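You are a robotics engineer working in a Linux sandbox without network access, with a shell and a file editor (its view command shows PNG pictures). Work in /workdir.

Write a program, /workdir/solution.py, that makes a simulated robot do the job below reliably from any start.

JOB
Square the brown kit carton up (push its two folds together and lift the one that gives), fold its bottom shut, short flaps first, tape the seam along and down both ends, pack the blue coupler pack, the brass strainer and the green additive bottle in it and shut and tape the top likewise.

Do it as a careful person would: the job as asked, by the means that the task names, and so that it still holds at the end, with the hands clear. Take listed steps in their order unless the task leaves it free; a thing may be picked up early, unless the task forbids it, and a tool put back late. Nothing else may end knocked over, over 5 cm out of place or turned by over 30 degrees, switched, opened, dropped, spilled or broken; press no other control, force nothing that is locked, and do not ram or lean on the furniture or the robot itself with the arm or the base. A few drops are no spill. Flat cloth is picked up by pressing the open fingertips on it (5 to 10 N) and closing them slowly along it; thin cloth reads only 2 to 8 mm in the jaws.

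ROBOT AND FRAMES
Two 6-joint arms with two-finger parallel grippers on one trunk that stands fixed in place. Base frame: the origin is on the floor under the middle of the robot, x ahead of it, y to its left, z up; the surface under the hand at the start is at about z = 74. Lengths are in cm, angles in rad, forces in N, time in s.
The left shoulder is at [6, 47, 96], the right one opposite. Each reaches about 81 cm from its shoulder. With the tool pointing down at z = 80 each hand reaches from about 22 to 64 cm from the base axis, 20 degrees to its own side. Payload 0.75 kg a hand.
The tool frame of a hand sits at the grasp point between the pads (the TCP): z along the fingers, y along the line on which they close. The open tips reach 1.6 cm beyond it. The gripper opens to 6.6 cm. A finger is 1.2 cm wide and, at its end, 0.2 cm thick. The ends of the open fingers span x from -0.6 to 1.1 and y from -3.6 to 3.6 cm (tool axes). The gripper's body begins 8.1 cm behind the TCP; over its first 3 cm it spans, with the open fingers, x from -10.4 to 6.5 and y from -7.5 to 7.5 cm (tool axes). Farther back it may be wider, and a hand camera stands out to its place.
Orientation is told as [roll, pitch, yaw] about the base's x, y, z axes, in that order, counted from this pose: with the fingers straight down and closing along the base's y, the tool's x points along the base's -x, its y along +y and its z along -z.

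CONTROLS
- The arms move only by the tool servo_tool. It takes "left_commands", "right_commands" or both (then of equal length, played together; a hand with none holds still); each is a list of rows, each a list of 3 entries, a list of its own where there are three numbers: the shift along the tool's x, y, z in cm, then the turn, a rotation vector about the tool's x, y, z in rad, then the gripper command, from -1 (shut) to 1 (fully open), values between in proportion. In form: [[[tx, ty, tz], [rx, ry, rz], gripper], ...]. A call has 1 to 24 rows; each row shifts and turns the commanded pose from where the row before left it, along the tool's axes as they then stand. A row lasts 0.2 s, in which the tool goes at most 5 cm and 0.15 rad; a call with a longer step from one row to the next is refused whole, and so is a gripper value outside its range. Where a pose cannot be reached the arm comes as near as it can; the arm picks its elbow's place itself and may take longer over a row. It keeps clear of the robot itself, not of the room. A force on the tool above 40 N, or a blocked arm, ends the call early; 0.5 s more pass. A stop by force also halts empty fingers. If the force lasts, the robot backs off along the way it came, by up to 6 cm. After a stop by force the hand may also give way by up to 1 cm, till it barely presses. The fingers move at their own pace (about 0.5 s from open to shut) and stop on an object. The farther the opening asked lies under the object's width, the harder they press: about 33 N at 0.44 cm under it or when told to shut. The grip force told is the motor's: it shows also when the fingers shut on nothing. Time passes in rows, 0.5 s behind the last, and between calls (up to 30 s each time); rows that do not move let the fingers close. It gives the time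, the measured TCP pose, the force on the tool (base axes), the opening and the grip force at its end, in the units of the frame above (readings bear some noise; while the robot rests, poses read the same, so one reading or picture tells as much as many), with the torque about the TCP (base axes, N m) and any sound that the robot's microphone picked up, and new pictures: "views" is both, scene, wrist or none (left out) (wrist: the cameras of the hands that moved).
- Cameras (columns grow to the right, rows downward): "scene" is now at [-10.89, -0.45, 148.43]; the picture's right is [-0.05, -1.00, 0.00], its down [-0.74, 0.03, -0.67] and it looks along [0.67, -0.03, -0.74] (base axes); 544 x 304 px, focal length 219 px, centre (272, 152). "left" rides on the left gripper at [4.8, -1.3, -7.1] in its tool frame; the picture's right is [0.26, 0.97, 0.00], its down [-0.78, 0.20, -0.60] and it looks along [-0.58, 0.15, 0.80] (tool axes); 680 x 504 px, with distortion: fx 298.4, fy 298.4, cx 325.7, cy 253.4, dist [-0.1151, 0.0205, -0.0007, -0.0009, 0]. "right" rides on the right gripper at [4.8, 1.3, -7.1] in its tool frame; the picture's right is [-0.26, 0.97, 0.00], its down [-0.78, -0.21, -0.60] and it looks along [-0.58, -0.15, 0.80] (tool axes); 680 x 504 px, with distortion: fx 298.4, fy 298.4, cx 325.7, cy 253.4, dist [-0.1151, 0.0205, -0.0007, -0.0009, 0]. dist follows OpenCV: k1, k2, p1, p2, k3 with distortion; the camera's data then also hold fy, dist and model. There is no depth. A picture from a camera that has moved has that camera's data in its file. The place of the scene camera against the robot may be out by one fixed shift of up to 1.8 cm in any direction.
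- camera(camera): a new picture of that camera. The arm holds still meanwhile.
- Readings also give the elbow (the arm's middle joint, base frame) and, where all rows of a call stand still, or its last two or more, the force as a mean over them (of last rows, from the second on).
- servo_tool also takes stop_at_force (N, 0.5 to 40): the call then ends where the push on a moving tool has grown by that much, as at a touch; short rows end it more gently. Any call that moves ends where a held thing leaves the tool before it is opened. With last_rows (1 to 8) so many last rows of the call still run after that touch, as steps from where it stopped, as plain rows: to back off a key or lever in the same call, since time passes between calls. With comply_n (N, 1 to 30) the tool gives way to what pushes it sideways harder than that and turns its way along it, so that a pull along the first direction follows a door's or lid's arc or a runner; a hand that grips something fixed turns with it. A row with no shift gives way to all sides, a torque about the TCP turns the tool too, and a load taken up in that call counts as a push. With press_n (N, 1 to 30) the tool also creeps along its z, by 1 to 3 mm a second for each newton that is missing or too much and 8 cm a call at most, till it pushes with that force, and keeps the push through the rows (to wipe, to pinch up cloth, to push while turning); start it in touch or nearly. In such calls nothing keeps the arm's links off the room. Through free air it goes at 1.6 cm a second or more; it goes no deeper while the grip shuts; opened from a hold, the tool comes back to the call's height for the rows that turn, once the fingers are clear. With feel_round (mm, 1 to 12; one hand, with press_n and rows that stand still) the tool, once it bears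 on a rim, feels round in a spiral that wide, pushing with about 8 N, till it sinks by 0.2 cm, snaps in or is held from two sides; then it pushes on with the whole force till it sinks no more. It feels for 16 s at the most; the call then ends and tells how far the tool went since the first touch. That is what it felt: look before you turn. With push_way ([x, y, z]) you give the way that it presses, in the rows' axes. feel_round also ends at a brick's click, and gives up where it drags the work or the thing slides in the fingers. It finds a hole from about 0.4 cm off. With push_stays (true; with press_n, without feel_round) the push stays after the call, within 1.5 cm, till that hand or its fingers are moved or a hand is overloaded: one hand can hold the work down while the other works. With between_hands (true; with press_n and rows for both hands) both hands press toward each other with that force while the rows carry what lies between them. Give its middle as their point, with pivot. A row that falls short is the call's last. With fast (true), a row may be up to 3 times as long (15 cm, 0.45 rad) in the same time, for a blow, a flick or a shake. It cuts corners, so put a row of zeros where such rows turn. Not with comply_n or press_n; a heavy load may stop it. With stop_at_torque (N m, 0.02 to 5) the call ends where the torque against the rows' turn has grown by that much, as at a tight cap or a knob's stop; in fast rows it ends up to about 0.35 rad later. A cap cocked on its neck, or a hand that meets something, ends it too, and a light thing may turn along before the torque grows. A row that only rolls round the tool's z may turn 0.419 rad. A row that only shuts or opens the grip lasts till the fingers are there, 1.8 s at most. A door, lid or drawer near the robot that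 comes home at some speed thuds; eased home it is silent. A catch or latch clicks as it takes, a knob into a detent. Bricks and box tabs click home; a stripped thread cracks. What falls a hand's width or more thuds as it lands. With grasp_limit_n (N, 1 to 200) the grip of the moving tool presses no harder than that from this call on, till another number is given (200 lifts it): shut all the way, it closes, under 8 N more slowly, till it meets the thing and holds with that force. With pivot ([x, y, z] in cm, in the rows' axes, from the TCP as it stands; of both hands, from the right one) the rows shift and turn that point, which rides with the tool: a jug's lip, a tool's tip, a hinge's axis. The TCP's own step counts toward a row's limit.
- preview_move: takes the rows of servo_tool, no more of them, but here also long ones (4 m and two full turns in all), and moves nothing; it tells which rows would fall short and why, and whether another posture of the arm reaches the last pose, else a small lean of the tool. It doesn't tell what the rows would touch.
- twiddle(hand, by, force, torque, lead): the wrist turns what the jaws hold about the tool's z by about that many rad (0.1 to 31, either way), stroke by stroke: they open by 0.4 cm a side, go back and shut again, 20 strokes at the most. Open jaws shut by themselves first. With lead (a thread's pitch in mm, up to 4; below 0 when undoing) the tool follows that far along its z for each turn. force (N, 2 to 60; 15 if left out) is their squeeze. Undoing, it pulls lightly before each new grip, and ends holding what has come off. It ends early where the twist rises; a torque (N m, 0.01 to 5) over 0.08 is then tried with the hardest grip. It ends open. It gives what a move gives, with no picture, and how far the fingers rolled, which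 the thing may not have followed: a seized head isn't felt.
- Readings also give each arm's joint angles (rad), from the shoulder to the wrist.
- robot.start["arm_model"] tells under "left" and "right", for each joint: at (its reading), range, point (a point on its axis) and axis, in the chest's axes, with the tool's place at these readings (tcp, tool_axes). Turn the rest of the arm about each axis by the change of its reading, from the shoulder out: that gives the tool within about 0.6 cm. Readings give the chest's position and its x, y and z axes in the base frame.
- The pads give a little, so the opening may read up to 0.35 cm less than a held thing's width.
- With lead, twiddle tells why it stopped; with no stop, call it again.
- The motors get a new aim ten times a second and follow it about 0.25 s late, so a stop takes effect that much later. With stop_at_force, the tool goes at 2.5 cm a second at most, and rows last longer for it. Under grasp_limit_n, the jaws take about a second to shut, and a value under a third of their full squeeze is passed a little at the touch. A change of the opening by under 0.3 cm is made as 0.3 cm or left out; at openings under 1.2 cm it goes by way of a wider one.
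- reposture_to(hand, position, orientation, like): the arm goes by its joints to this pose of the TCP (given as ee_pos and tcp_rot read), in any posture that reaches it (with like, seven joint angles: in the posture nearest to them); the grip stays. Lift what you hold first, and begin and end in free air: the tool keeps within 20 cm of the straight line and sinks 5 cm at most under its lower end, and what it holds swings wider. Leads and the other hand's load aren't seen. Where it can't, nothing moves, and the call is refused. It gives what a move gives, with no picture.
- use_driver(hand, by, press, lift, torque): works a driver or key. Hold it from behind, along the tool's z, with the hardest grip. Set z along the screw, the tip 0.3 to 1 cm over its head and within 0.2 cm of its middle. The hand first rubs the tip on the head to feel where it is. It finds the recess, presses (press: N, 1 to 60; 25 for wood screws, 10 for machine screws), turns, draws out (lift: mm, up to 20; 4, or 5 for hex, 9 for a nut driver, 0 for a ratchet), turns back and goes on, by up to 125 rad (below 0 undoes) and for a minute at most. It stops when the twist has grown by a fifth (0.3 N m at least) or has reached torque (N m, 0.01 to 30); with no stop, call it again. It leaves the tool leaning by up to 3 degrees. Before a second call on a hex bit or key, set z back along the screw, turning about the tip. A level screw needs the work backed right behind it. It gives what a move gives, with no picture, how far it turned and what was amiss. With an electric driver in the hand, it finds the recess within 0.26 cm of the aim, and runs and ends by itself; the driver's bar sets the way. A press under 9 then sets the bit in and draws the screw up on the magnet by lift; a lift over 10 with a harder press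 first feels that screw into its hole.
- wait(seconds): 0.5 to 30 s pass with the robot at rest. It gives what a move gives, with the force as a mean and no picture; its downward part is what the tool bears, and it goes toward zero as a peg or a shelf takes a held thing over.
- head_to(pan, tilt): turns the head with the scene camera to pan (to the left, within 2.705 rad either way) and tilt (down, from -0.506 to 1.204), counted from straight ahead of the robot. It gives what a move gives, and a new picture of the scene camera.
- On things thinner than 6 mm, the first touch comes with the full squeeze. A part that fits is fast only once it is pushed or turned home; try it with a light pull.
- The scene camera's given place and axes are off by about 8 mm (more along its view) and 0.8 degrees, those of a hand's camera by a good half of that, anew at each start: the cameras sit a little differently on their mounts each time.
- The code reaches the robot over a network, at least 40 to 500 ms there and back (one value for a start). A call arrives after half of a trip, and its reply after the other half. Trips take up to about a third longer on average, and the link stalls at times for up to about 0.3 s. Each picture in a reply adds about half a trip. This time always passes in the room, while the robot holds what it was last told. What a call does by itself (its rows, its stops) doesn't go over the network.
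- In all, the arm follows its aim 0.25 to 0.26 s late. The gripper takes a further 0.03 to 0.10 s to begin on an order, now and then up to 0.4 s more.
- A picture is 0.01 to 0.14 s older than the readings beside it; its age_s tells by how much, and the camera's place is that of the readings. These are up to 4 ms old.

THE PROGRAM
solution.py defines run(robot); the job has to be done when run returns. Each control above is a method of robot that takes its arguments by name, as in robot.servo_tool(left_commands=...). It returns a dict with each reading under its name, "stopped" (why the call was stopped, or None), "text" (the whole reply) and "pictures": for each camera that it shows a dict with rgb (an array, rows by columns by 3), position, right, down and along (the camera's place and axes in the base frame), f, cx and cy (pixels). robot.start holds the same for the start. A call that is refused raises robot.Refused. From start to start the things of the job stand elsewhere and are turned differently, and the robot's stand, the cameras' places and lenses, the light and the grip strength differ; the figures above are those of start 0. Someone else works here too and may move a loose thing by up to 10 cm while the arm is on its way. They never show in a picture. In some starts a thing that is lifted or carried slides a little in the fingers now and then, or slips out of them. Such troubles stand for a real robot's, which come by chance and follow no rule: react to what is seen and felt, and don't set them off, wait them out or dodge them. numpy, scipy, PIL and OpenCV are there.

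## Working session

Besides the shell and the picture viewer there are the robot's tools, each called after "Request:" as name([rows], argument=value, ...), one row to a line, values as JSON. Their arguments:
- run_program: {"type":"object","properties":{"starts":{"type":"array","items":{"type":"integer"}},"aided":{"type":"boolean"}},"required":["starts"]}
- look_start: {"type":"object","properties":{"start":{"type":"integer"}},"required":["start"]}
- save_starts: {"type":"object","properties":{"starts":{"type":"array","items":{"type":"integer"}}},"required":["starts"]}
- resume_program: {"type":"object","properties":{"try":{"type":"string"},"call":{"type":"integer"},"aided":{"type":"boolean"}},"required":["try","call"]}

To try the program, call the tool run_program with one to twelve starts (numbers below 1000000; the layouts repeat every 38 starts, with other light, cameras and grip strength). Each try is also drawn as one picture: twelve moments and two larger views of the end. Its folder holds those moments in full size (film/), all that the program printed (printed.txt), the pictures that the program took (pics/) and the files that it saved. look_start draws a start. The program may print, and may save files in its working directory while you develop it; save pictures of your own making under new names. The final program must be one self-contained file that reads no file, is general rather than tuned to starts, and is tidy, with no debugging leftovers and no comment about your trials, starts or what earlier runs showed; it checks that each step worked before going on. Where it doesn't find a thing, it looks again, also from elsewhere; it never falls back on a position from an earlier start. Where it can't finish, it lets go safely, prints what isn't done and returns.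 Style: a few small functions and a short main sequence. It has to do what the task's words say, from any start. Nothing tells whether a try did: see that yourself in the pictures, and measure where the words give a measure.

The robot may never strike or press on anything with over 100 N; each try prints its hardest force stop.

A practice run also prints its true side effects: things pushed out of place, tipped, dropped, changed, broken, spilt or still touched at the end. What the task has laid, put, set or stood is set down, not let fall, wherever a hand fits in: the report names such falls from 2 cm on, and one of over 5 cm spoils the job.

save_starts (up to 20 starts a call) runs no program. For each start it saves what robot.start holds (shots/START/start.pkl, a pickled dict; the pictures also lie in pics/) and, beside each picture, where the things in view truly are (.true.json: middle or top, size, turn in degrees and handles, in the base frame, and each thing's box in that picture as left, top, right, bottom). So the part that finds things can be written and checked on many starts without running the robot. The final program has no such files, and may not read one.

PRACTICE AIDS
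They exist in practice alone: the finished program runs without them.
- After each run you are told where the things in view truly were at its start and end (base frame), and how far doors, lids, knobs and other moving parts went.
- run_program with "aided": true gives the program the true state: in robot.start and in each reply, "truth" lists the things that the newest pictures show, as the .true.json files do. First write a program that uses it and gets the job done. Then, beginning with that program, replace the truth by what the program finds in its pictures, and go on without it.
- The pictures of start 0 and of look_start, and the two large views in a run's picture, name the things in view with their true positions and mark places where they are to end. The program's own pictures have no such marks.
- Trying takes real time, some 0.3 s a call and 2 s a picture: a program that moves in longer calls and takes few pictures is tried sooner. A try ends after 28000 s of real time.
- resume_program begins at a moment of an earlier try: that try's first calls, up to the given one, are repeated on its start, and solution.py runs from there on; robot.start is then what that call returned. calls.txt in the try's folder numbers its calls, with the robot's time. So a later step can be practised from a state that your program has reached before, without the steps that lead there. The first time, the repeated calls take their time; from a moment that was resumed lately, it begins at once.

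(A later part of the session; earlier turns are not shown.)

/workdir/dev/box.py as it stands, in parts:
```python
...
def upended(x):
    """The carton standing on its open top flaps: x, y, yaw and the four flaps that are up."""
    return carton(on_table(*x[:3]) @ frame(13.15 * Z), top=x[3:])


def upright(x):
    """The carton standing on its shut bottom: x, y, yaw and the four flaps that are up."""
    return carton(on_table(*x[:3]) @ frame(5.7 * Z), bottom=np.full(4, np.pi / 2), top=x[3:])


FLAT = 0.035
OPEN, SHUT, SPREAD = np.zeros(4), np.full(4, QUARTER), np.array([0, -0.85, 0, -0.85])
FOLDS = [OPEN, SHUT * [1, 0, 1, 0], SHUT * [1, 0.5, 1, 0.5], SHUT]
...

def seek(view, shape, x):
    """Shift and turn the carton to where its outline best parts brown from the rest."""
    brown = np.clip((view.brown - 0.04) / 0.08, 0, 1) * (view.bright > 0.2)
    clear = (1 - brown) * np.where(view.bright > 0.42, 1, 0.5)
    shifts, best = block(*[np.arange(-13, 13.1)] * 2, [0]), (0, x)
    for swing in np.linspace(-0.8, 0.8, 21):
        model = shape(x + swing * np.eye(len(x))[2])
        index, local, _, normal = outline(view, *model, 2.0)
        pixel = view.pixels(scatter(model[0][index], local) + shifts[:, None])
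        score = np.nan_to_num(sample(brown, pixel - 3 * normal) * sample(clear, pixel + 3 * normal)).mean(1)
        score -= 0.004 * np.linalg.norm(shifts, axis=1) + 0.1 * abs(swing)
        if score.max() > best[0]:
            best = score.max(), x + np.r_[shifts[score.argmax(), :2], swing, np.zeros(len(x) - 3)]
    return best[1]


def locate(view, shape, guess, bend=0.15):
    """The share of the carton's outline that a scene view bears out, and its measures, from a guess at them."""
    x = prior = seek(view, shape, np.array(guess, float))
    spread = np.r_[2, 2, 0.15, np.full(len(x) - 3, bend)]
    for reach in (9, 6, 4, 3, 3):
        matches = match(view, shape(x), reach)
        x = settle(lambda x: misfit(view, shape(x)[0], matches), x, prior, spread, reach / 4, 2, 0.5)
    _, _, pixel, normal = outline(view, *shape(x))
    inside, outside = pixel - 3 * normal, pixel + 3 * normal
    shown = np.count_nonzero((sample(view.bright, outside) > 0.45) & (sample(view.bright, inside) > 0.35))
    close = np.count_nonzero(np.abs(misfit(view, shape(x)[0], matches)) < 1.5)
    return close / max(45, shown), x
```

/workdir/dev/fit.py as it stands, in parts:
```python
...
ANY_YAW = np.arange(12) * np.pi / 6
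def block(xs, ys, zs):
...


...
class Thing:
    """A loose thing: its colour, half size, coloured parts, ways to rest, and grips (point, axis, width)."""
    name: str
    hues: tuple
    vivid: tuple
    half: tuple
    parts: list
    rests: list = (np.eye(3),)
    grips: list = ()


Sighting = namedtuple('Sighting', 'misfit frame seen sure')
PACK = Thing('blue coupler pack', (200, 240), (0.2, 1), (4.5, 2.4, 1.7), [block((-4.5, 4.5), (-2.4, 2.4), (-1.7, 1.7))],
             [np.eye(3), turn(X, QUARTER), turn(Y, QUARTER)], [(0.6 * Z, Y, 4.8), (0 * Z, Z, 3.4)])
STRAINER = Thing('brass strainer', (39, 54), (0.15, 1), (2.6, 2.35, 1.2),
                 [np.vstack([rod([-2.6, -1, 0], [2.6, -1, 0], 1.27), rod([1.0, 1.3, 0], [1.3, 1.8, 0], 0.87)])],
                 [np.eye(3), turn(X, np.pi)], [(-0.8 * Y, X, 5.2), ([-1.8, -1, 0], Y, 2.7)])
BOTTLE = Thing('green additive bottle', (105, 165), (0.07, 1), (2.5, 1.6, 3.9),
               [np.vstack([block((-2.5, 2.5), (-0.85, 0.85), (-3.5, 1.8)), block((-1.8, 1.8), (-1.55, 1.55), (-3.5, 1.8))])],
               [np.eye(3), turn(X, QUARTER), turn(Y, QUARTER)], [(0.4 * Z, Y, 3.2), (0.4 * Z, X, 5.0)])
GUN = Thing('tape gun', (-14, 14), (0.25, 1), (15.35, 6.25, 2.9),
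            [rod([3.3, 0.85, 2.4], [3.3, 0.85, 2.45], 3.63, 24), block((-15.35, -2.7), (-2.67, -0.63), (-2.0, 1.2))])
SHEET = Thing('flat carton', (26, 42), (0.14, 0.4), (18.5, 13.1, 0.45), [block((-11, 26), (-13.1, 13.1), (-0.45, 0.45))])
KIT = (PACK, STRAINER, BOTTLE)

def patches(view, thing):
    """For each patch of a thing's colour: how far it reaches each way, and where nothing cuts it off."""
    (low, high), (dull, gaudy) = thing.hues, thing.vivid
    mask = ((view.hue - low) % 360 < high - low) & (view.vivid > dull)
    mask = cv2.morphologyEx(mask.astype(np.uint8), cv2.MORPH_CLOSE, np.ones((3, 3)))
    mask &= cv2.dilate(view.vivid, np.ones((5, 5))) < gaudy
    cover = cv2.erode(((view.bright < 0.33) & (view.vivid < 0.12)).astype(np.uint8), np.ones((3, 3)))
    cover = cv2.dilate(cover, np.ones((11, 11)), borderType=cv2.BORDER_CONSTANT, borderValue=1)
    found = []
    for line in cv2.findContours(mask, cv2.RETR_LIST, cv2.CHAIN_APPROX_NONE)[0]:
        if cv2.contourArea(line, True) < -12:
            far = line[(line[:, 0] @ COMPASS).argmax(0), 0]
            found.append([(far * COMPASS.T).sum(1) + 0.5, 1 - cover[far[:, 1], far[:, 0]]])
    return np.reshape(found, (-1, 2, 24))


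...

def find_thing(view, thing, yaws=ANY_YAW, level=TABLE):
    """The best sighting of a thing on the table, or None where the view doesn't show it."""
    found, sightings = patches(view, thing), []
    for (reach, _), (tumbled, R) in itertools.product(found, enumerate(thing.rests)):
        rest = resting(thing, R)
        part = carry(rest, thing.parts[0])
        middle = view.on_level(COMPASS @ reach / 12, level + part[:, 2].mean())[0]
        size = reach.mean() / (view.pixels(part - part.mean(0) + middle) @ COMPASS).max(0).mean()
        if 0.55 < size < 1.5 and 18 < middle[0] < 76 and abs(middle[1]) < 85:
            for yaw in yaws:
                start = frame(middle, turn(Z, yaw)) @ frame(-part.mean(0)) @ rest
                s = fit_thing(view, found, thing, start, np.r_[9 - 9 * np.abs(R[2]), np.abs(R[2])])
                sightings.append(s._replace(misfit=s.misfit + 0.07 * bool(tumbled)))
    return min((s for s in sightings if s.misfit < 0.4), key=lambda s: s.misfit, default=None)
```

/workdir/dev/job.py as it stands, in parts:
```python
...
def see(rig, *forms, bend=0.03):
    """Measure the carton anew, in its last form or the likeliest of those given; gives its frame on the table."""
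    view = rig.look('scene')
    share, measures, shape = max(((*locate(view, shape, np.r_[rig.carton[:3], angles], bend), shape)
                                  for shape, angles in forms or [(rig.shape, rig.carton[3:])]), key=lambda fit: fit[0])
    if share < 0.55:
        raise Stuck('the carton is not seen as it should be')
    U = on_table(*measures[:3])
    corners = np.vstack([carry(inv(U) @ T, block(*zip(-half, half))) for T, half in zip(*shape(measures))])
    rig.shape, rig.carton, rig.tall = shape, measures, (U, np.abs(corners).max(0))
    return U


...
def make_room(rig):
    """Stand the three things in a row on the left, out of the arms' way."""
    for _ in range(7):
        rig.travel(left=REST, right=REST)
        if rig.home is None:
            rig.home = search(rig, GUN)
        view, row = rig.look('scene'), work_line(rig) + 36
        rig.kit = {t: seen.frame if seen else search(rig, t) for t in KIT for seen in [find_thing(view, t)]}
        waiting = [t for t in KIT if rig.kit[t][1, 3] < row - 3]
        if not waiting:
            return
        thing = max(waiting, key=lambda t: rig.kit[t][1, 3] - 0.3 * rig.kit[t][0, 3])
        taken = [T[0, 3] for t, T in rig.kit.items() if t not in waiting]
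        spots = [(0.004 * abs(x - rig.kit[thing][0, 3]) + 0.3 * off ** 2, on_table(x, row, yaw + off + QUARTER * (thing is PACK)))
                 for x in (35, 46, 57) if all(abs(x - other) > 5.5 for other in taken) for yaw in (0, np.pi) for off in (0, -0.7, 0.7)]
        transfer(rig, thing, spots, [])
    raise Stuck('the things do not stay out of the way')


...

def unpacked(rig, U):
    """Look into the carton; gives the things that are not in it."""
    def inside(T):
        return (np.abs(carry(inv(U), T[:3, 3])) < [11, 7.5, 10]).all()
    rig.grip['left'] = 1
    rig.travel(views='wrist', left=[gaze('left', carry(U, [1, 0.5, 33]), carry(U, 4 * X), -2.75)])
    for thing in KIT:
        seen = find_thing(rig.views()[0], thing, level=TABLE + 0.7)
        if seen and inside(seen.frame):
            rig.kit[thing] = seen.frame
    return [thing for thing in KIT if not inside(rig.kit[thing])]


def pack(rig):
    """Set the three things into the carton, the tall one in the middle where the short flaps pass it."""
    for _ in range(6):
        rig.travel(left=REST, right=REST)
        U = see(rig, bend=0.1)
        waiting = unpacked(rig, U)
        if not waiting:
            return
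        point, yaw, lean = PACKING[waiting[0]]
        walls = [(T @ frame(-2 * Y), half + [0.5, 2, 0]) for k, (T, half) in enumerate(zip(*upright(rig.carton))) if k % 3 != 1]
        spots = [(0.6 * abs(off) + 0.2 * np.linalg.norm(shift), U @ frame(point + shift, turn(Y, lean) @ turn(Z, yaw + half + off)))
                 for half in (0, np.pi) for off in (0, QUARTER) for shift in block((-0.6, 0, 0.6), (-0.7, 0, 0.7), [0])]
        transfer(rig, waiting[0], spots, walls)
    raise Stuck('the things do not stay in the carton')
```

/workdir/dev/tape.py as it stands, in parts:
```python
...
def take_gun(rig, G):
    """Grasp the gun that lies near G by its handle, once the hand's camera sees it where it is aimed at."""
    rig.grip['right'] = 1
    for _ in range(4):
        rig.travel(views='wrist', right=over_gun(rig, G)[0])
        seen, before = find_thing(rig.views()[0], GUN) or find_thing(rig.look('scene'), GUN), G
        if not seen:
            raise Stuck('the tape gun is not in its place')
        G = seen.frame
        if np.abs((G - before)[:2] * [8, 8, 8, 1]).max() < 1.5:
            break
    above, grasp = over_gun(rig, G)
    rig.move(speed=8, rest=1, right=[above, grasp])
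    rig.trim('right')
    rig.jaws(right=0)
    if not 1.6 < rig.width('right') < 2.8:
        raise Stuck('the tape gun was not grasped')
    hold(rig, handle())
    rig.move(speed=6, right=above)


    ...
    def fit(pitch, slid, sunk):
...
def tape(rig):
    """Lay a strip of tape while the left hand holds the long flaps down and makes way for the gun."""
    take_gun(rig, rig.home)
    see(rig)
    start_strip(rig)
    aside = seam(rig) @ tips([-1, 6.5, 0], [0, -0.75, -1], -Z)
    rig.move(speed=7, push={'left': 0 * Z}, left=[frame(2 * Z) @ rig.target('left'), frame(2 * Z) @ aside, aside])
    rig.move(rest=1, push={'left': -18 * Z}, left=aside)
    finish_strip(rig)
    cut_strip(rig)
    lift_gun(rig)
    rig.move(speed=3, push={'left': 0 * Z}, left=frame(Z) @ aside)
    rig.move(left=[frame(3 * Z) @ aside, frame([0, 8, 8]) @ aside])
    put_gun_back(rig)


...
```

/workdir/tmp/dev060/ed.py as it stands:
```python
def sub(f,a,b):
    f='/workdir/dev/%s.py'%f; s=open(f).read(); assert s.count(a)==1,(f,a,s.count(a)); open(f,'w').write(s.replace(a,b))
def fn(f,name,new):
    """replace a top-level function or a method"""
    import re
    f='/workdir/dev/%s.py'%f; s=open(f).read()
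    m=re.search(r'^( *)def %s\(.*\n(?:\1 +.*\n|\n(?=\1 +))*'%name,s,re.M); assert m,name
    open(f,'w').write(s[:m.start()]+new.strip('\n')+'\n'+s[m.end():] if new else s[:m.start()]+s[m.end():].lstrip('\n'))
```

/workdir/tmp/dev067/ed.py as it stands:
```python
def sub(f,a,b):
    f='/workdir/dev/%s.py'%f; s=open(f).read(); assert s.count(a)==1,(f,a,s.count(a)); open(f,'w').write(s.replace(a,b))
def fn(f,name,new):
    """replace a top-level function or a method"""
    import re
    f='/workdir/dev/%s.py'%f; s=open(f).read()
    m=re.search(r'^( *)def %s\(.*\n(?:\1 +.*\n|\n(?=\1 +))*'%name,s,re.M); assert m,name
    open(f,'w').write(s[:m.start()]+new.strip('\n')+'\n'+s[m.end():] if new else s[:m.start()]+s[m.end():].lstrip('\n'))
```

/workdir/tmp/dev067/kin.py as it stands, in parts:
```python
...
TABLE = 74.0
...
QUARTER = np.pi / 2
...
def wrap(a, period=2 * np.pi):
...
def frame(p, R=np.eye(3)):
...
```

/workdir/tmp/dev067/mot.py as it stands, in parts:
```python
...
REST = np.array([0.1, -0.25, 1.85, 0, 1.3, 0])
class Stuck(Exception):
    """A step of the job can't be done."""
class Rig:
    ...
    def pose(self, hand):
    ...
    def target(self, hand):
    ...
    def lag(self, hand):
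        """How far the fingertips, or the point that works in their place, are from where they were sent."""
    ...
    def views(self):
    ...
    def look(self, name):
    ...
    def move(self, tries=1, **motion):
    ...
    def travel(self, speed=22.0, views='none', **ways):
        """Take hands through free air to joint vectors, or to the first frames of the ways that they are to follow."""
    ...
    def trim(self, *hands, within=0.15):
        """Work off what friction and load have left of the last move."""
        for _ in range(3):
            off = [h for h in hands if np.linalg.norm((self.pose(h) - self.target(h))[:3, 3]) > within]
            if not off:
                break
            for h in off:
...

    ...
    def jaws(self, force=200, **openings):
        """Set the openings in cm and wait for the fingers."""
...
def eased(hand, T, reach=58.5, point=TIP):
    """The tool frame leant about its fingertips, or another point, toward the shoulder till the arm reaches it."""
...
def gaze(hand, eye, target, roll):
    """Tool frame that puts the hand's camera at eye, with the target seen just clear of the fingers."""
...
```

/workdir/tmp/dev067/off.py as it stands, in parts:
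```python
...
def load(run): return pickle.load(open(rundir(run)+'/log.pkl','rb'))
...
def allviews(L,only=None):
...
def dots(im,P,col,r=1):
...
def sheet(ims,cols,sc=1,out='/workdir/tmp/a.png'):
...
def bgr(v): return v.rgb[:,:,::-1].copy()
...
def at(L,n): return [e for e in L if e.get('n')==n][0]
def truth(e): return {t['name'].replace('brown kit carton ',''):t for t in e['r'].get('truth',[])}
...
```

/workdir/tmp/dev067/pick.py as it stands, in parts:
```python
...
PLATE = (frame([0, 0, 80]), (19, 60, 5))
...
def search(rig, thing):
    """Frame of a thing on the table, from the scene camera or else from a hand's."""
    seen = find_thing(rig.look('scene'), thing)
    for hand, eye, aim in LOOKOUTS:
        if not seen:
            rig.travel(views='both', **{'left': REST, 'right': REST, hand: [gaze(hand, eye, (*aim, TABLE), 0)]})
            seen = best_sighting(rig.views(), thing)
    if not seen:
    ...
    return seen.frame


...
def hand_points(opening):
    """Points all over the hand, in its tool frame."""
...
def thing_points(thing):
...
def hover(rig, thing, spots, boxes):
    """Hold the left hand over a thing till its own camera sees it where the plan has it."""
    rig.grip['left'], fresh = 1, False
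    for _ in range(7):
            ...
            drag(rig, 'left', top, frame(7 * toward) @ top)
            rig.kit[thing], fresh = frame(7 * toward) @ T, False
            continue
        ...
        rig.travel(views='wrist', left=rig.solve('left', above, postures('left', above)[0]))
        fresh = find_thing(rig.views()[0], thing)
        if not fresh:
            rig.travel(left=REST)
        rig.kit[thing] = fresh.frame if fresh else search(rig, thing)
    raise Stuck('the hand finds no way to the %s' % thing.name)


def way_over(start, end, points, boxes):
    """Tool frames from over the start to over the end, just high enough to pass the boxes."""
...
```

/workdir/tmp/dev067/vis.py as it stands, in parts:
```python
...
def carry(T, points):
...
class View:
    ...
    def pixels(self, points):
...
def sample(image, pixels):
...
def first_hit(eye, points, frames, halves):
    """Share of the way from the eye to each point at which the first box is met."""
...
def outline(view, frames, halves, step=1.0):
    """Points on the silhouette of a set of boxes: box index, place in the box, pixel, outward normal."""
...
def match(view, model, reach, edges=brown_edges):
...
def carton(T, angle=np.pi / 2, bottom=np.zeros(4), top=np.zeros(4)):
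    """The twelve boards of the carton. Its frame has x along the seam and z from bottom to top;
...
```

```bash
cd /workdir; python3 - <<'E'
exec(open('dev/ed.py').read())
fn('pick','transfer','''
def lower(rig, stops):
    """Take the left hand down through its stops, as long as it meets nothing."""
    for stop in stops:
        if stop is stops[-1]:
            rig.trim('left')
        rig.move(speed=4 if stop is stops[-1] else 8, rest=1, left=stop)
        if rig.lag('left')[2] > 0.9:
            raise Stuck('the hand meets something on its way down')


def transfer(rig, thing, spots, boxes):
    """Pick a thing up with the left hand and set it down on one of the spots, or else back where it was."""
    def held():
        return abs(rig.width('left') - width) < 0.9
    boxes = boxes + [PLATE] + [(T, other.half) for other, T in rig.kit.items() if other is not thing]
    G, down, width = hover(rig, thing, spots, boxes)
    rig.move(speed=10, rest=1, views='wrist', left=[G @ frame(-8 * Z), G @ frame(-3.5 * Z)])
    seen = find_thing(rig.views()[0], thing)
    if seen and np.linalg.norm((seen.frame - rig.kit[thing])[:3, 3]) > 2:
        raise Stuck('the %s has been moved' % thing.name)
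    lower(rig, [G])
    rig.jaws(force=13, left=0)
    if not held():
        rig.jaws(left=6.6)
        raise Stuck('the %s was not grasped' % thing.name)
    inside = inv(G) @ rig.kit[thing]
    way = way_over(G, down, np.vstack([hand_points(width), carry(inside, thing_points(thing))]), boxes)
    try:
        rig.move(speed=14, left=way[:-3])
        lower(rig, way[-3:] + [down])
    except Stuck:
        if held():
            rig.move(speed=10, left=way_over(G, rig.target('left'), hand_points(6.6) + 4 * Z, boxes)[::-1])
            lower(rig, [G])
            rig.jaws(left=6.6)
            raise
    if not held():
        raise Stuck('the %s slipped out of the hand' % thing.name)
    rig.jaws(left=min(width + 1.1, 6.6))
    rig.kit[thing] = down @ inside
    rig.move(speed=10, left=way[:-5:-1] + [eased('left', frame(max(way[-4][2, 3] - down[2, 3], 8) * Z) @ down)])
''')
sub('mot',"if np.linalg.norm((self.pose(h) - self.target(h))[:3, 3]) > within]","if within < np.linalg.norm((self.pose(h) - self.target(h))[:3, 3]) < 1.5]")
s=open('dev/job.py').read()
import re
s=re.sub(r"PACKING = .*\n","""PACKING = {PACK: ((5.2, -1.3, 1.6), QUARTER, -0.33),
           STRAINER: ((-3.5, -3.2, 1.3), 0, 0.2),
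           BOTTLE: ((-1.2, 3.0, 0.6), QUARTER, 0)}
""",s); open('dev/job.py','w').write(s)
sub('job',"""        walls = [(T @ frame(-2 * Y), half + [0.5, 2, 0]) for k, (T, half) in enumerate(zip(*upright(rig.carton))) if k % 3 != 1]
""","""        walls = [(T @ frame(-2 * Y), half + [0.5, 3.1 if half[0] < 9 else 2, 0])
                 for k, (T, half) in enumerate(zip(*upright(rig.carton))) if k % 3 != 1]
""")
fn('job','unpacked','''
def unpacked(rig, U):
    """Look over the table and into the carton; gives the things that are not in it."""
    def inside(T):
        return (np.abs(carry(inv(U), T[:3, 3])) < [11, 7.5, 10]).all()
    scene = rig.look('scene')
    rig.grip['left'] = 1
    rig.travel(views='wrist', left=[gaze('left', carry(U, [1, 0.5, 33]), carry(U, 4 * X), -2.75)])
    for thing in KIT:
        seen = find_thing(rig.views()[0], thing, level=TABLE + 0.7)
        seen = seen if seen and inside(seen.frame) else find_thing(scene, thing)
        if seen and seen.misfit < 0.25:
            rig.kit[thing] = seen.frame
    return [thing for thing in KIT if not inside(rig.kit[thing])]
''')
# several tints per thing
sub('fit','''its colour, half size, coloured parts, ways to rest, and grips (point, axis, width)."""
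    name: str
    hues: tuple
    vivid: tuple
''','''its tints (ranges of hue and vividness), half size, coloured parts, ways to rest,
    and grips (point, axis, width)."""
    name: str
    tints: list
''')
sub('fit',"(200, 240), (0.2, 1), (4.5, 2.4, 1.7), [block(","[(200, 240, 0.2, 1), (180, 270, 0.04, 1)], (4.5, 2.4, 1.7),\n             [block(")
sub('fit',"(39, 54), (0.15, 1),","[(39, 54, 0.15, 1)],")
sub('fit',"(105, 165), (0.07, 1),","[(105, 165, 0.07, 1)],")
sub('fit',"(-14, 14), (0.25, 1),","[(-14, 14, 0.25, 1)],")
sub('fit',"(26, 42), (0.14, 0.4),","[(26, 42, 0.14, 0.4)],")
sub('fit','''def patches(view, thing):
    """For each patch of a thing's colour: how far it reaches each way, and where nothing cuts it off."""
    (low, high), (dull, gaudy) = thing.hues, thing.vivid
    mask = ((view.hue - low) % 360 < high - low) & (view.vivid > dull)
    mask = cv2.morphologyEx(mask.astype(np.uint8), cv2.MORPH_CLOSE, np.ones((3, 3)))
    mask &= cv2.dilate(view.vivid, np.ones((5, 5))) < gaudy
''','''def contours(view, low, high, dull, gaudy):
    mask = ((view.hue - low) % 360 < high - low) & (view.vivid > dull)
    mask = cv2.morphologyEx(mask.astype(np.uint8), cv2.MORPH_CLOSE, np.ones((3, 3)))
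    mask &= cv2.dilate(view.vivid, np.ones((5, 5))) < gaudy
    return cv2.findContours(mask, cv2.RETR_LIST, cv2.CHAIN_APPROX_NONE)[0]


def patches(view, thing):
    """For each patch of a thing's colour: how far it reaches each way, and where nothing cuts it off."""
''')
sub('fit',"    for line in cv2.findContours(mask, cv2.RETR_LIST, cv2.CHAIN_APPROX_NONE)[0]:","    for line in (line for tint in thing.tints for line in contours(view, *tint)):")
E
cat > tmp/p5.py <<'E'
# finder vs truth on all logged views in steps 1 and 7
exec(open('/workdir/dev/off.py').read())
for d in sorted(glob.glob(sys.argv[1])):
    L=load(d[5:8]+'.'+d.split('start')[1]); o=[]; N=0; miss=0
    ns=[e['n'] for e in L[1:] if e['rig'].get('step') in(1,7) and e['r'].get('pictures')]
    for v in allviews(L,ns):
        for t in KIT:
            s=find_thing(v,t); tr=v.truth.get(t.name); N+=1
            if s and (not tr or np.linalg.norm(s.frame[:2,3]-tr['centre'][:2])>2.5): o.append('%d%s:%s%.2f%s'%(v.n,v.name[0],t.name[-4:],s.misfit,s.frame[:2,3].round().astype(int)))
    print(d.split('start')[1],N,*o)
E
python3 tmp/p5.py 'runs/067*' & python3 tmp/p5.py 'runs/068*4?'; wait
cat > tmp/s1.py <<'E'
exec(open('/workdir/dev/off.py').read())
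ims=[]
for run,n,shape,x in (('68.63',107,upended,np.r_[39.8,-7,-1.02,OPEN]),('68.63',142,upended,np.r_[38.6,-5.4,-.5,FOLDS[1]]),('68.63',149,upended,np.r_[39,1.9,-.25,SHUT])):
    v=allviews(load(run),[n])[0]; sh,x=locate(v,shape,x,.03); c=v.pixels([*x[:2],88]); w=150; im=cv2.resize(cv2.getRectSubPix(bgr(v),(w,w),tuple(c)),None,fx=3,fy=3,interpolation=cv2.INTER_CUBIC)
    _,_,px,nm=outline(v,*shape(x)); dots(im,(px-c+w/2)*3,(0,0,255)); dots(im,(match(v,shape(x),3)[2]-c+w/2)*3,(0,255,0),2); ims.append(im); print(sh,len(px),np.percentile(sample(v.brown,px-2*nm),[10,50,90]),np.percentile(sample(v.brown,px+2*nm),[10,50,90]))
sheet(ims,3)
E
python3 tmp/s1.py
```

```text
41 75 240l:iner0.26[47 17] 269s:ttle0.37[39  1]
43 75 244l:pack0.26[ 74 -71] 245l:pack0.38[64  8]
44 93 447s:iner0.25[63  8]
46 81 291s:iner0.29[69  9]
10 84
103 93 228l:pack0.34[37 27] 288s:iner0.13[62  9]
15 75 245l:iner0.27[24 17]
94 75 15l:pack0.31[59  6] 39l:iner0.25[68 -9] 248s:iner0.21[66  4] 268s:iner0.33[39  1]
0.5104895104895105 143 [0.05 0.14 0.18] [0.   0.02 0.05]
0.5813953488372093 173 [0.12 0.15 0.19] [0.01 0.02 0.16]
0.7191011235955056 136 [-0.01  0.14  0.17] [-0.02  0.01  0.03]
```

View /workdir/tmp/a.png

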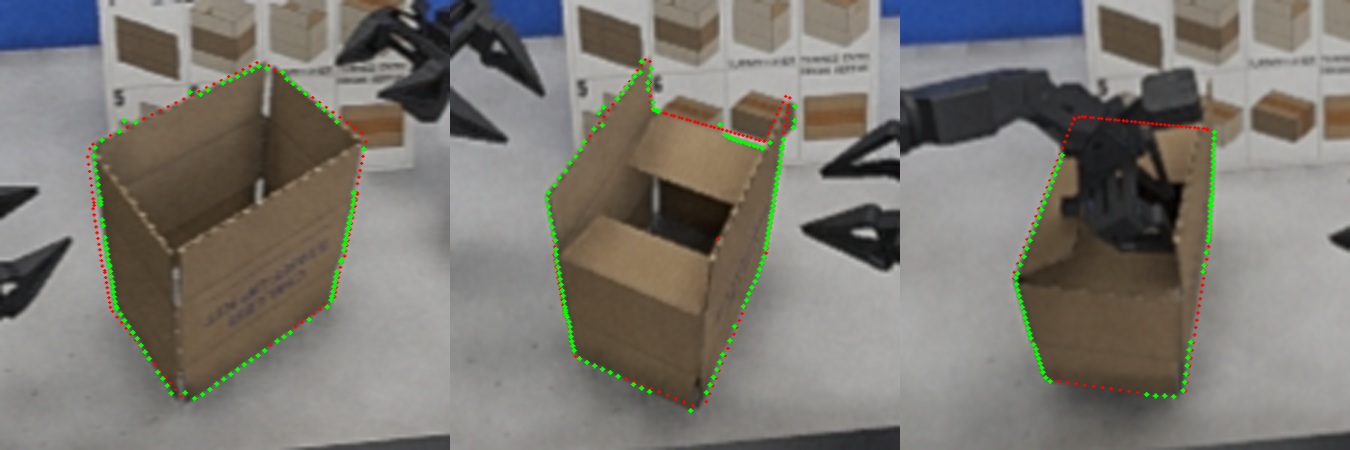

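```bash
cd /workdir; python3 - <<'E'
exec(open('dev/ed.py').read())
sub('box',"frame(13.15 * Z), top=x[3:])","frame(13.15 * Z), QUARTER + SKEW, top=x[3:])")
sub('box',"frame(5.7 * Z), bottom=np.full(4, np.pi / 2), top=x[3:])","frame(5.7 * Z), QUARTER - SKEW, bottom=SHUT, top=x[3:])")
sub('box',"FLAT = 0.035\n","FLAT, SKEW = 0.035, 0.04\n")
sub('box',"def seek(view, shape, x):","def seek(view, shape, x, span):")
sub('box',"np.arange(-13, 13.1)","np.arange(-span, span + 1)")
sub('box',"def locate(view, shape, guess, bend=0.15):","def locate(view, shape, guess, bend, span=13):")
sub('box',"np.array(guess, float))","np.array(guess, float), span)")
sub('job',"""    view = rig.look('scene')
    share, measures, shape = max(((*locate(view, shape, np.r_[rig.carton[:3], angles], bend), shape)
                                  for shape, angles in forms or [(rig.shape, rig.carton[3:])]), key=lambda fit: fit[0])
    if share < 0.55:
""","""    view = rig.look('scene')
    for span in (13, 28):
        share, measures, shape = max(((*locate(view, shape, np.r_[rig.carton[:3], angles], bend, span), shape)
                                      for shape, angles in forms or [(rig.shape, rig.carton[3:])]), key=lambda fit: fit[0])
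        if share > 0.6:
            break
    if share < 0.45:
""")
sub('fit','''def find_thing(view, thing, yaws=ANY_YAW, level=TABLE):
    """The best sighting of a thing on the table, or None where the view doesn't show it."""
''','''def find_thing(view, thing, yaws=ANY_YAW, level=TABLE, boards=None):
    """The best sighting of a thing on the table that the boards would not hide, or None."""
''')
sub('fit',"""        if 0.55 < size < 1.5 and 18 < middle[0] < 76 and abs(middle[1]) < 85:
""","""        hidden = boards and first_hit(view.pose[:3, 3], middle[None], boards[0], boards[1] + 0.5)[0] < 1
        if 0.55 < size < 1.5 and 18 < middle[0] < 76 and abs(middle[1]) < 85 and not hidden:
""")
fn('pick','best_sighting','''
def best_sighting(rig, views, thing):
    boards = rig.shape and rig.shape(rig.carton)
    return min(filter(None, (find_thing(v, thing, boards=boards) for v in views)), key=lambda s: s.misfit, default=None)
''')
sub('pick',"    seen = find_thing(rig.look('scene'), thing)\n","    seen = best_sighting(rig, [rig.look('scene')], thing)\n")
sub('pick',"best_sighting(rig.views(), thing)","best_sighting(rig, rig.views(), thing)")
sub('pick',"""        fresh = find_thing(rig.views()[0], thing)
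        if not fresh:
            rig.travel(left=REST)
        rig.kit[thing] = fresh.frame if fresh else search(rig, thing)
""","""        fresh = best_sighting(rig, rig.views(), thing)
        if fresh:
            rig.kit[thing] = fresh.frame
        elif searched:
            return plan
        else:
            rig.travel(left=REST)
            rig.kit[thing], searched = search(rig, thing), True
""")
sub('pick',"rig.grip['left'], fresh = 1, False","rig.grip['left'], fresh, searched = 1, False, False")
sub('pick',"rig.kit[thing], fresh = frame(7 * toward) @ T, False","rig.kit[thing], fresh, searched = frame(7 * toward) @ T, False, False")
sub('pick',"""    seen = find_thing(rig.views()[0], thing)
    if seen and np.linalg""","""    seen = best_sighting(rig, rig.views(), thing)
    if seen and seen.misfit < 0.25 and np.linalg""")
sub('job',"else find_thing(scene, thing)","else best_sighting(rig, [scene], thing)")
E
cat > tmp/s2.py <<'E'
exec(open('/workdir/dev/off.py').read())
SKEW=float(sys.argv[1]); out=[]
for run in ('68.63','67.94','68.51'):
    L=load(run); o=[]; done=set()
    for n,k,s in L[0]['notes']:
        if k=='locate' and s[:2]=='up' and n not in done and float(s.split()[1])>.5:
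            done.add(n); v=allviews(L,[n])[0]; st=at(L,n+1)['rig']; sh,x=locate(v,globals()[st['shape']],st['carton'],.03)
            o.append('%s%.2f/%+.0f'%(s[2],sh,wrap(np.degrees(x[2])-v.truth.get('inside',{}).get('yaw',np.nan),180)))
    out.append(' '.join([str(SKEW),run]+o))
print(*out,sep='\n')
E
python3 tmp/s2.py .04 & python3 tmp/s2.py -.04; wait; python3 dev/fl.py 68.51 136 165 | cut -d'|' -f1-4 | cut -c1-140
```

```text
136 |-3.0,0.4,19.1 e0.1,0.3,-0.1 w6.54 g0 F9,-2,10 |-3.6,-14.2,27.2 e-0.1,0.1,-0.0 w6.59 g0 F0,3,-1 | b90 f90 l96 r100 37.3,-5.3,92.1 -24 
138 |-2.8,0.8,19.1 e-0.0,0.4,-0.1 w6.54 g0 F7,-2,10 |22.2,-31.4,14.5 e-0.1,0.1,-0.2 w6.59 g0 F0,1,2 | b90 f90 l96 37.3,-5.2,92.1 -24 
139 |-2.9,0.8,19.2 e-0.1,0.4,-0.0 w6.54 g0 F6,-2,9 |27.2,-48.4,8.9 e-0.1,0.0,0.2 w6.59 g0 F1,0,2 | b90 f90 l96 37.3,-5.2,92.1 -24 
140 |-2.8,0.8,19.2 e-0.0,0.4,-0.0 w6.54 g0 F5,-2,9 |26.7,-48.5,0.9 e0.1,-0.0,-0.1 w6.59 g0 F-2,-0,2 | b90 f90 l96 37.3,-5.2,92.1 -24 
141 |-2.9,0.8,19.2 e-0.1,0.4,-0.0 w6.54 g0 F-3,1,5 |26.9,-48.5,1.0 e0.3,-0.1,0.0 w2.18 g33 F0,0,-2 | b90 f90 l96 37.2,-5.2,92.1 -24 STOP
144 |-2.8,0.7,19.4 e0.0,-0.1,0.2 w6.56 g0 F-1,-0,5 |26.7,-48.4,8.6 e-0.0,0.0,-0.1 w2.18 g32 F3,0,-8 | b88 f88 l96 37.2,-5.3,92.1 -24 
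146 |-2.7,0.7,19.7 e0.1,-0.1,0.5 w6.58 g0 F-1,-0,4 |27.6,-15.2,35.9 e0.2,-0.0,-0.1 w2.18 g33 F1,0,-5 | b86 f87 l96 37.3,-5.4,92.1 -24 
147 |-2.7,0.7,19.7 e0.1,-0.1,0.5 w6.58 g0 F-1,1,4 |20.0,0.4,37.8 e0.0,-0.2,0.4 w2.18 g32 F-4,-5,-7 | b85 f86 l96 37.3,-5.4,92.1 -24 
149 |-2.7,0.7,19.8 e0.1,-0.1,0.6 w6.59 g1 F0,-0,4 |19.3,1.8,31.3 e0.2,-0.2,0.5 w2.18 g33 F-4,-5,-6 | b84 f85 l96 37.3,-5.4,92.1 -24 
150 |-2.7,0.7,19.8 e0.1,-0.1,0.6 w6.59 g1 F0,0,4 |18.0,2.1,30.2 e0.2,0.2,-0.5 w2.18 g33 F6,5,-4 | b84 f85 l96 37.3,-5.4,92.1 -24 
151 |-2.7,0.7,19.9 e0.1,-0.2,0.7 w6.56 g0 F-2,-0,4 |16.9,2.0,30.8 e0.1,0.0,-0.8 w2.23 g33 F10,4,-4 | b84 f85 l96 37.2,-5.4,92.1 -24 
152 |-2.8,0.6,19.9 e0.0,-0.3,0.7 w6.56 g0 F-1,-0,4 |16.6,2.1,33.3 e-0.2,0.2,-0.4 w2.23 g33 F5,-0,-6 | b83 f84 l96 37.0,-5.3,92.1 -23 
153 |-2.8,0.6,19.9 e0.0,-0.3,0.8 w6.56 g0 F-3,-0,4 |16.6,2.2,35.5 e-0.3,0.2,-0.3 w2.23 g33 F2,-3,-7 | b83 f84 l96 36.9,-5.2,92.1 -23 
154 |-2.8,0.6,20.0 e0.0,-0.3,0.8 w6.57 g0 F-1,-0,4 |17.5,1.9,36.7 e0.1,-0.0,0.5 w2.18 g33 F-6,-5,-6 | b82 f84 l96 36.9,-5.2,92.1 -23 
155 |-2.8,0.6,20.0 e0.0,-0.3,0.8 w6.58 g1 F-1,-1,4 |11.1,2.0,38.7 e0.1,0.1,-0.3 w2.18 g33 F3,6,-1 | b82 f84 l96 36.9,-5.2,92.1 -23 
156 |-2.8,0.6,19.9 e0.0,-0.3,0.8 w6.56 g0 F1,-1,1 |10.3,1.7,38.3 e0.1,-0.2,0.7 w2.18 g33 F3,3,7 | b86 f86 l96 36.9,-5.2,92.1 -23 
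157 |-2.8,0.6,19.9 e-0.0,-0.2,0.7 w6.56 g0 F-0,-1,0 |7.7,1.7,38.1 e0.2,-0.2,0.5 w2.18 g32 F3,3,6 | b86 f87 l96 37.0,-5.2,92.1 -23 
158 |-2.7,0.7,19.9 e0.1,-0.1,0.7 w6.56 g0 F0,-0,1 |5.2,1.7,38.1 e0.2,-0.2,0.5 w2.18 g34 F3,3,7 | b86 f87 l96 37.0,-5.2,92.1 -23 
159 |-0.9,6.5,19.4 e0.1,0.0,0.5 w6.56 g0 F0,-1,2 |5.1,1.8,38.1 e0.1,-0.2,0.5 w2.18 g33 F3,3,4 | b86 f87 l96 37.0,-5.2,92.1 -23 
160 |-0.8,6.5,19.3 e0.2,0.0,0.4 w6.54 g0 F3,-1,24 |5.1,1.7,38.2 e0.1,-0.2,0.6 w2.18 g33 F2,3,3 | b86 f87 l96 37.0,-5.2,92.1 -23 
161 |-0.8,6.5,19.3 e0.2,0.0,0.4 w6.54 g0 F4,1,25 |-2.5,1.8,38.1 e0.2,-0.2,0.4 w2.18 g33 F1,4,6 | b86 f87 l96 37.0,-5.2,92.1 -23 
162 |-0.8,6.5,19.3 e0.2,0.0,0.4 w6.54 g0 F4,0,24 |-12.0,1.8,37.0 e0.2,-0.1,0.3 w2.19 g33 F2,-0,6 | b86 f87 l96 37.0,-5.2,92.1 -23 
163 |-0.8,6.5,19.3 e0.2,0.0,0.4 w6.54 g0 F2,-1,24 |-21.8,1.8,34.0 e-0.3,-0.1,-0.5 w2.19 g33 F1,-2,-5 | b86 f87 l96 37.0,-5.2,92.1 -23 
164 |-0.8,6.5,19.2 e0.2,0.0,0.3 w6.54 g0 F2,1,23 |-22.9,1.9,34.7 e-0.1,-0.0,0.2 w2.18 g34 F3,-2,-5 | b86 f87 l96 37.0,-5.2,92.1 -23 
165 |-0.8,6.5,19.2 e0.2,0.0,0.3 w6.54 g0 F2,1,24 |-26.6,1.8,29.1 e-0.0,-0.1,-0.1 w2.18 g33 F-3,1,-4 | b86 f87 l96 37.0,-5.2,92.1 -23 Traceback (most recent call last):
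  File "/workdir/tmp/s2.py", line 7, in <module>
    done.add(n); v=allviews(L,[n])[0]; st=at(L,n+1)['rig']; sh,x=locate(v,globals()[st['shape']],st['carton'],.03)
                                                                 ~~~~~~^^^^^^^^^^^^^^^^^^^^^^^^^^^^^^^^^^^^^^^^^^^
  File "<string>", line 44, in locate
  File "<string>", line 32, in seek
  File "<string>", line 7, in tube
TypeError: lying() missing 1 required positional argument: 'angle'
Traceback (most recent call last):
  File "/workdir/tmp/s2.py", line 7, in <module>
    done.add(n); v=allviews(L,[n])[0]; st=at(L,n+1)['rig']; sh,x=locate(v,globals()[st['shape']],st['carton'],.03)
                                                                 ~~~~~~^^^^^^^^^^^^^^^^^^^^^^^^^^^^^^^^^^^^^^^^^^^
  File "<string>", line 44, in locate
  File "<string>", line 32, in seek
  File "<string>", line 7, in tube
TypeError: lying() missing 1 required positional argument: 'angle'
```

```bash
cd /workdir; python3 - <<'E'
exec(open('dev/ed.py').read())
sub('tape',"""    take_gun(rig, rig.home)
    see(rig)
""","""    holding = rig.target('left')
    take_gun(rig, rig.home)
    rig.move(speed=1, push={'left': -13 * Z}, left=holding)
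    see(rig)
""")
sub('tape',"    rig.jaws(right=0)\n","    rig.jaws(right=3.4)\n    rig.jaws(right=0)\n")
E
sed -i 's/float(s.split()\[1\])>.5/float(s.split()[1])>.55/' tmp/s2.py; python3 tmp/s2.py .04 & python3 tmp/s2.py -.04; wait; python3 dev/gun.py 68.44 482 490
```

```text
0.04 68.63 e0.70/-0 e0.71/+0 e0.68/-0 e0.80/+nan e0.86/+nan
0.04 67.94 e0.93/-1 e0.94/-1 e0.79/+0 e0.93/+1 e0.97/+0 e0.75/+1 e0.73/+1 r0.94/+0 r0.92/+0 r0.85/+1 r0.87/+0 r0.89/+0 r0.86/+0 r0.86/+0 r0.73/+1 r0.92/+1 r0.92/+0 r0.93/+0 r0.95/+1
0.04 68.51 e0.93/+1 e0.96/+1 e0.91/+0 e1.00/+1 e0.99/+1 e0.97/+1 e0.97/+1 r0.88/+0 r0.89/+0 r0.86/-2 r0.83/-1 r0.80/-1 r0.87/-1 r0.87/+nan r0.77/-2 r0.83/-1 r0.91/+0 r0.95/+0 r0.94/+0
-0.04 68.63 e0.46/+1 e0.62/+1 e0.57/+0 e0.83/+nan e0.77/+nan
-0.04 67.94 e0.67/-1 e0.69/-1 e0.64/+1 e0.84/+1 e0.79/+1 e0.66/+1 e0.68/+1 r0.87/-0 r0.92/-0 r0.73/+1 r0.67/+1 r0.73/+1 r0.69/+1 r0.66/+1 r0.62/+1 r0.74/+3 r0.78/-0 r0.74/-0 r0.81/+0
-0.04 68.51 e0.83/+1 e0.84/+1 e0.78/+1 e0.88/+1 e0.88/+1 e0.93/+1 e0.89/+1 r0.85/-0 r0.92/+0 r0.93/-1 r0.93/-1 r0.94/-0 r0.90/-0 r0.96/+nan r0.82/+0 r0.85/+0 r0.82/+0 r0.79/+0 r0.87/-0
482 true 44.7 -34.9 2.9 90 |bel 43.7 -35.2 2.8 90 |F 2 0 -3 w 6.61 |slip 0.6 -0.5 0.1 [0 0 0] 
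483 true 44.7 -34.9 2.9 90 |bel 43.9 -35.4 2.9 90 |F -1 1 -3 w 6.61 |slip 0.5 -0.2 -0.1 [0 0 0] 
484 true 44.7 -34.9 2.9 90 |bel 44.1 -35.6 3.1 90 |F -1 -1 -1 w 2.18 |slip 0.5 -0.0 -0.2 [0 0 0] 
485 true 44.3 -34.8 12.4 98 |bel 43.4 -35.4 13.7 103 |F 4 0 -8 w 2.18 |slip 0.4 -0.2 -0.3 [-3  4  0] 
```

```bash
cd /workdir && ls && cat mk && cat final && wc -l dev/*.py
```

```text
__pycache__
dev
final
mk
old
pics
runs
shots
solution.py
start0
tmp
#!/usr/bin/env python3
import sys,glob,pickle,base64,py_compile,os
os.chdir('/workdir'); a=sys.argv[1:]; res='RESUME=None\n'
if a and a[0]=='-r':
    _n,_,_s=a[1].partition('.'); d=sorted(glob.glob('runs/%03d_start%s'%(int(_n),_s or '*')))[0]; n=int(a[2]); a=a[3:]
    e=[e for e in pickle.load(open(d+'/log.pkl','rb')) if e.get('n')==n][0]
    res='RESUME=%r\n'%base64.b64encode(pickle.dumps((n,e['rig']))); print('resume',d,n)
base=open('dev/BASE').read().split()
open('solution.py','w').write(''.join(open(f'dev/{f}.py').read() for f in base+a)+res+'LAST=%s\nHALT=%s\nFIX=%r\n'%(os.environ.get('LAST',12),os.environ.get('HALT',0),os.environ.get('FIX',''))+open('dev/dbg.py').read())
py_compile.compile('solution.py',doraise=True)
if sys.argv[1:2]==['-r'] and not os.environ.get('NODRY'): sys.stdout.flush(); os.system('python3 dev/dry.py %s %s | tail -25'%tuple(sys.argv[2:4]))
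#!/bin/bash
cd /workdir; (for f in $(cat dev/BASE); do cat dev/$f.py; done) > solution.py; python3 -m py_compile solution.py; wc solution.py
    53 dev/box.py
    92 dev/cal.py
    10 dev/calls.py
    48 dev/dbg.py
    46 dev/dry.py
    39 dev/e1.py
    15 dev/e10.py
    19 dev/e11.py
    19 dev/e12.py
    15 dev/e13.py
    28 dev/e14.py
    25 dev/e15.py
    35 dev/e16.py
    14 dev/e17.py
     5 dev/e18.py
    30 dev/e19.py
    19 dev/e2.py
    27 dev/e20.py
    19 dev/e21.py
    19 dev/e22.py
    18 dev/e23.py
    14 dev/e24.py
    14 dev/e25.py
    13 dev/e26.py
    24 dev/e3.py
    14 dev/e4.py
    16 dev/e5.py
    31 dev/e6.py
    24 dev/e7.py
    24 dev/e8.py
    29 dev/e9.py
     8 dev/ed.py
     6 dev/film.py
   103 dev/fit.py
    11 dev/fl.py
     6 dev/g0.py
    12 dev/gun.py
    14 dev/guncalls.py
   328 dev/job.py
   107 dev/kin.py
    26 dev/main.py
    23 dev/marg.py
    16 dev/mont.py
   232 dev/mot.py
     4 dev/notes.py
    53 dev/off.py
   180 dev/pick.py
    16 dev/see.py
     8 dev/snaps.py
    18 dev/tails.py
   275 dev/tape.py
   190 dev/vis.py
  2434 total
```

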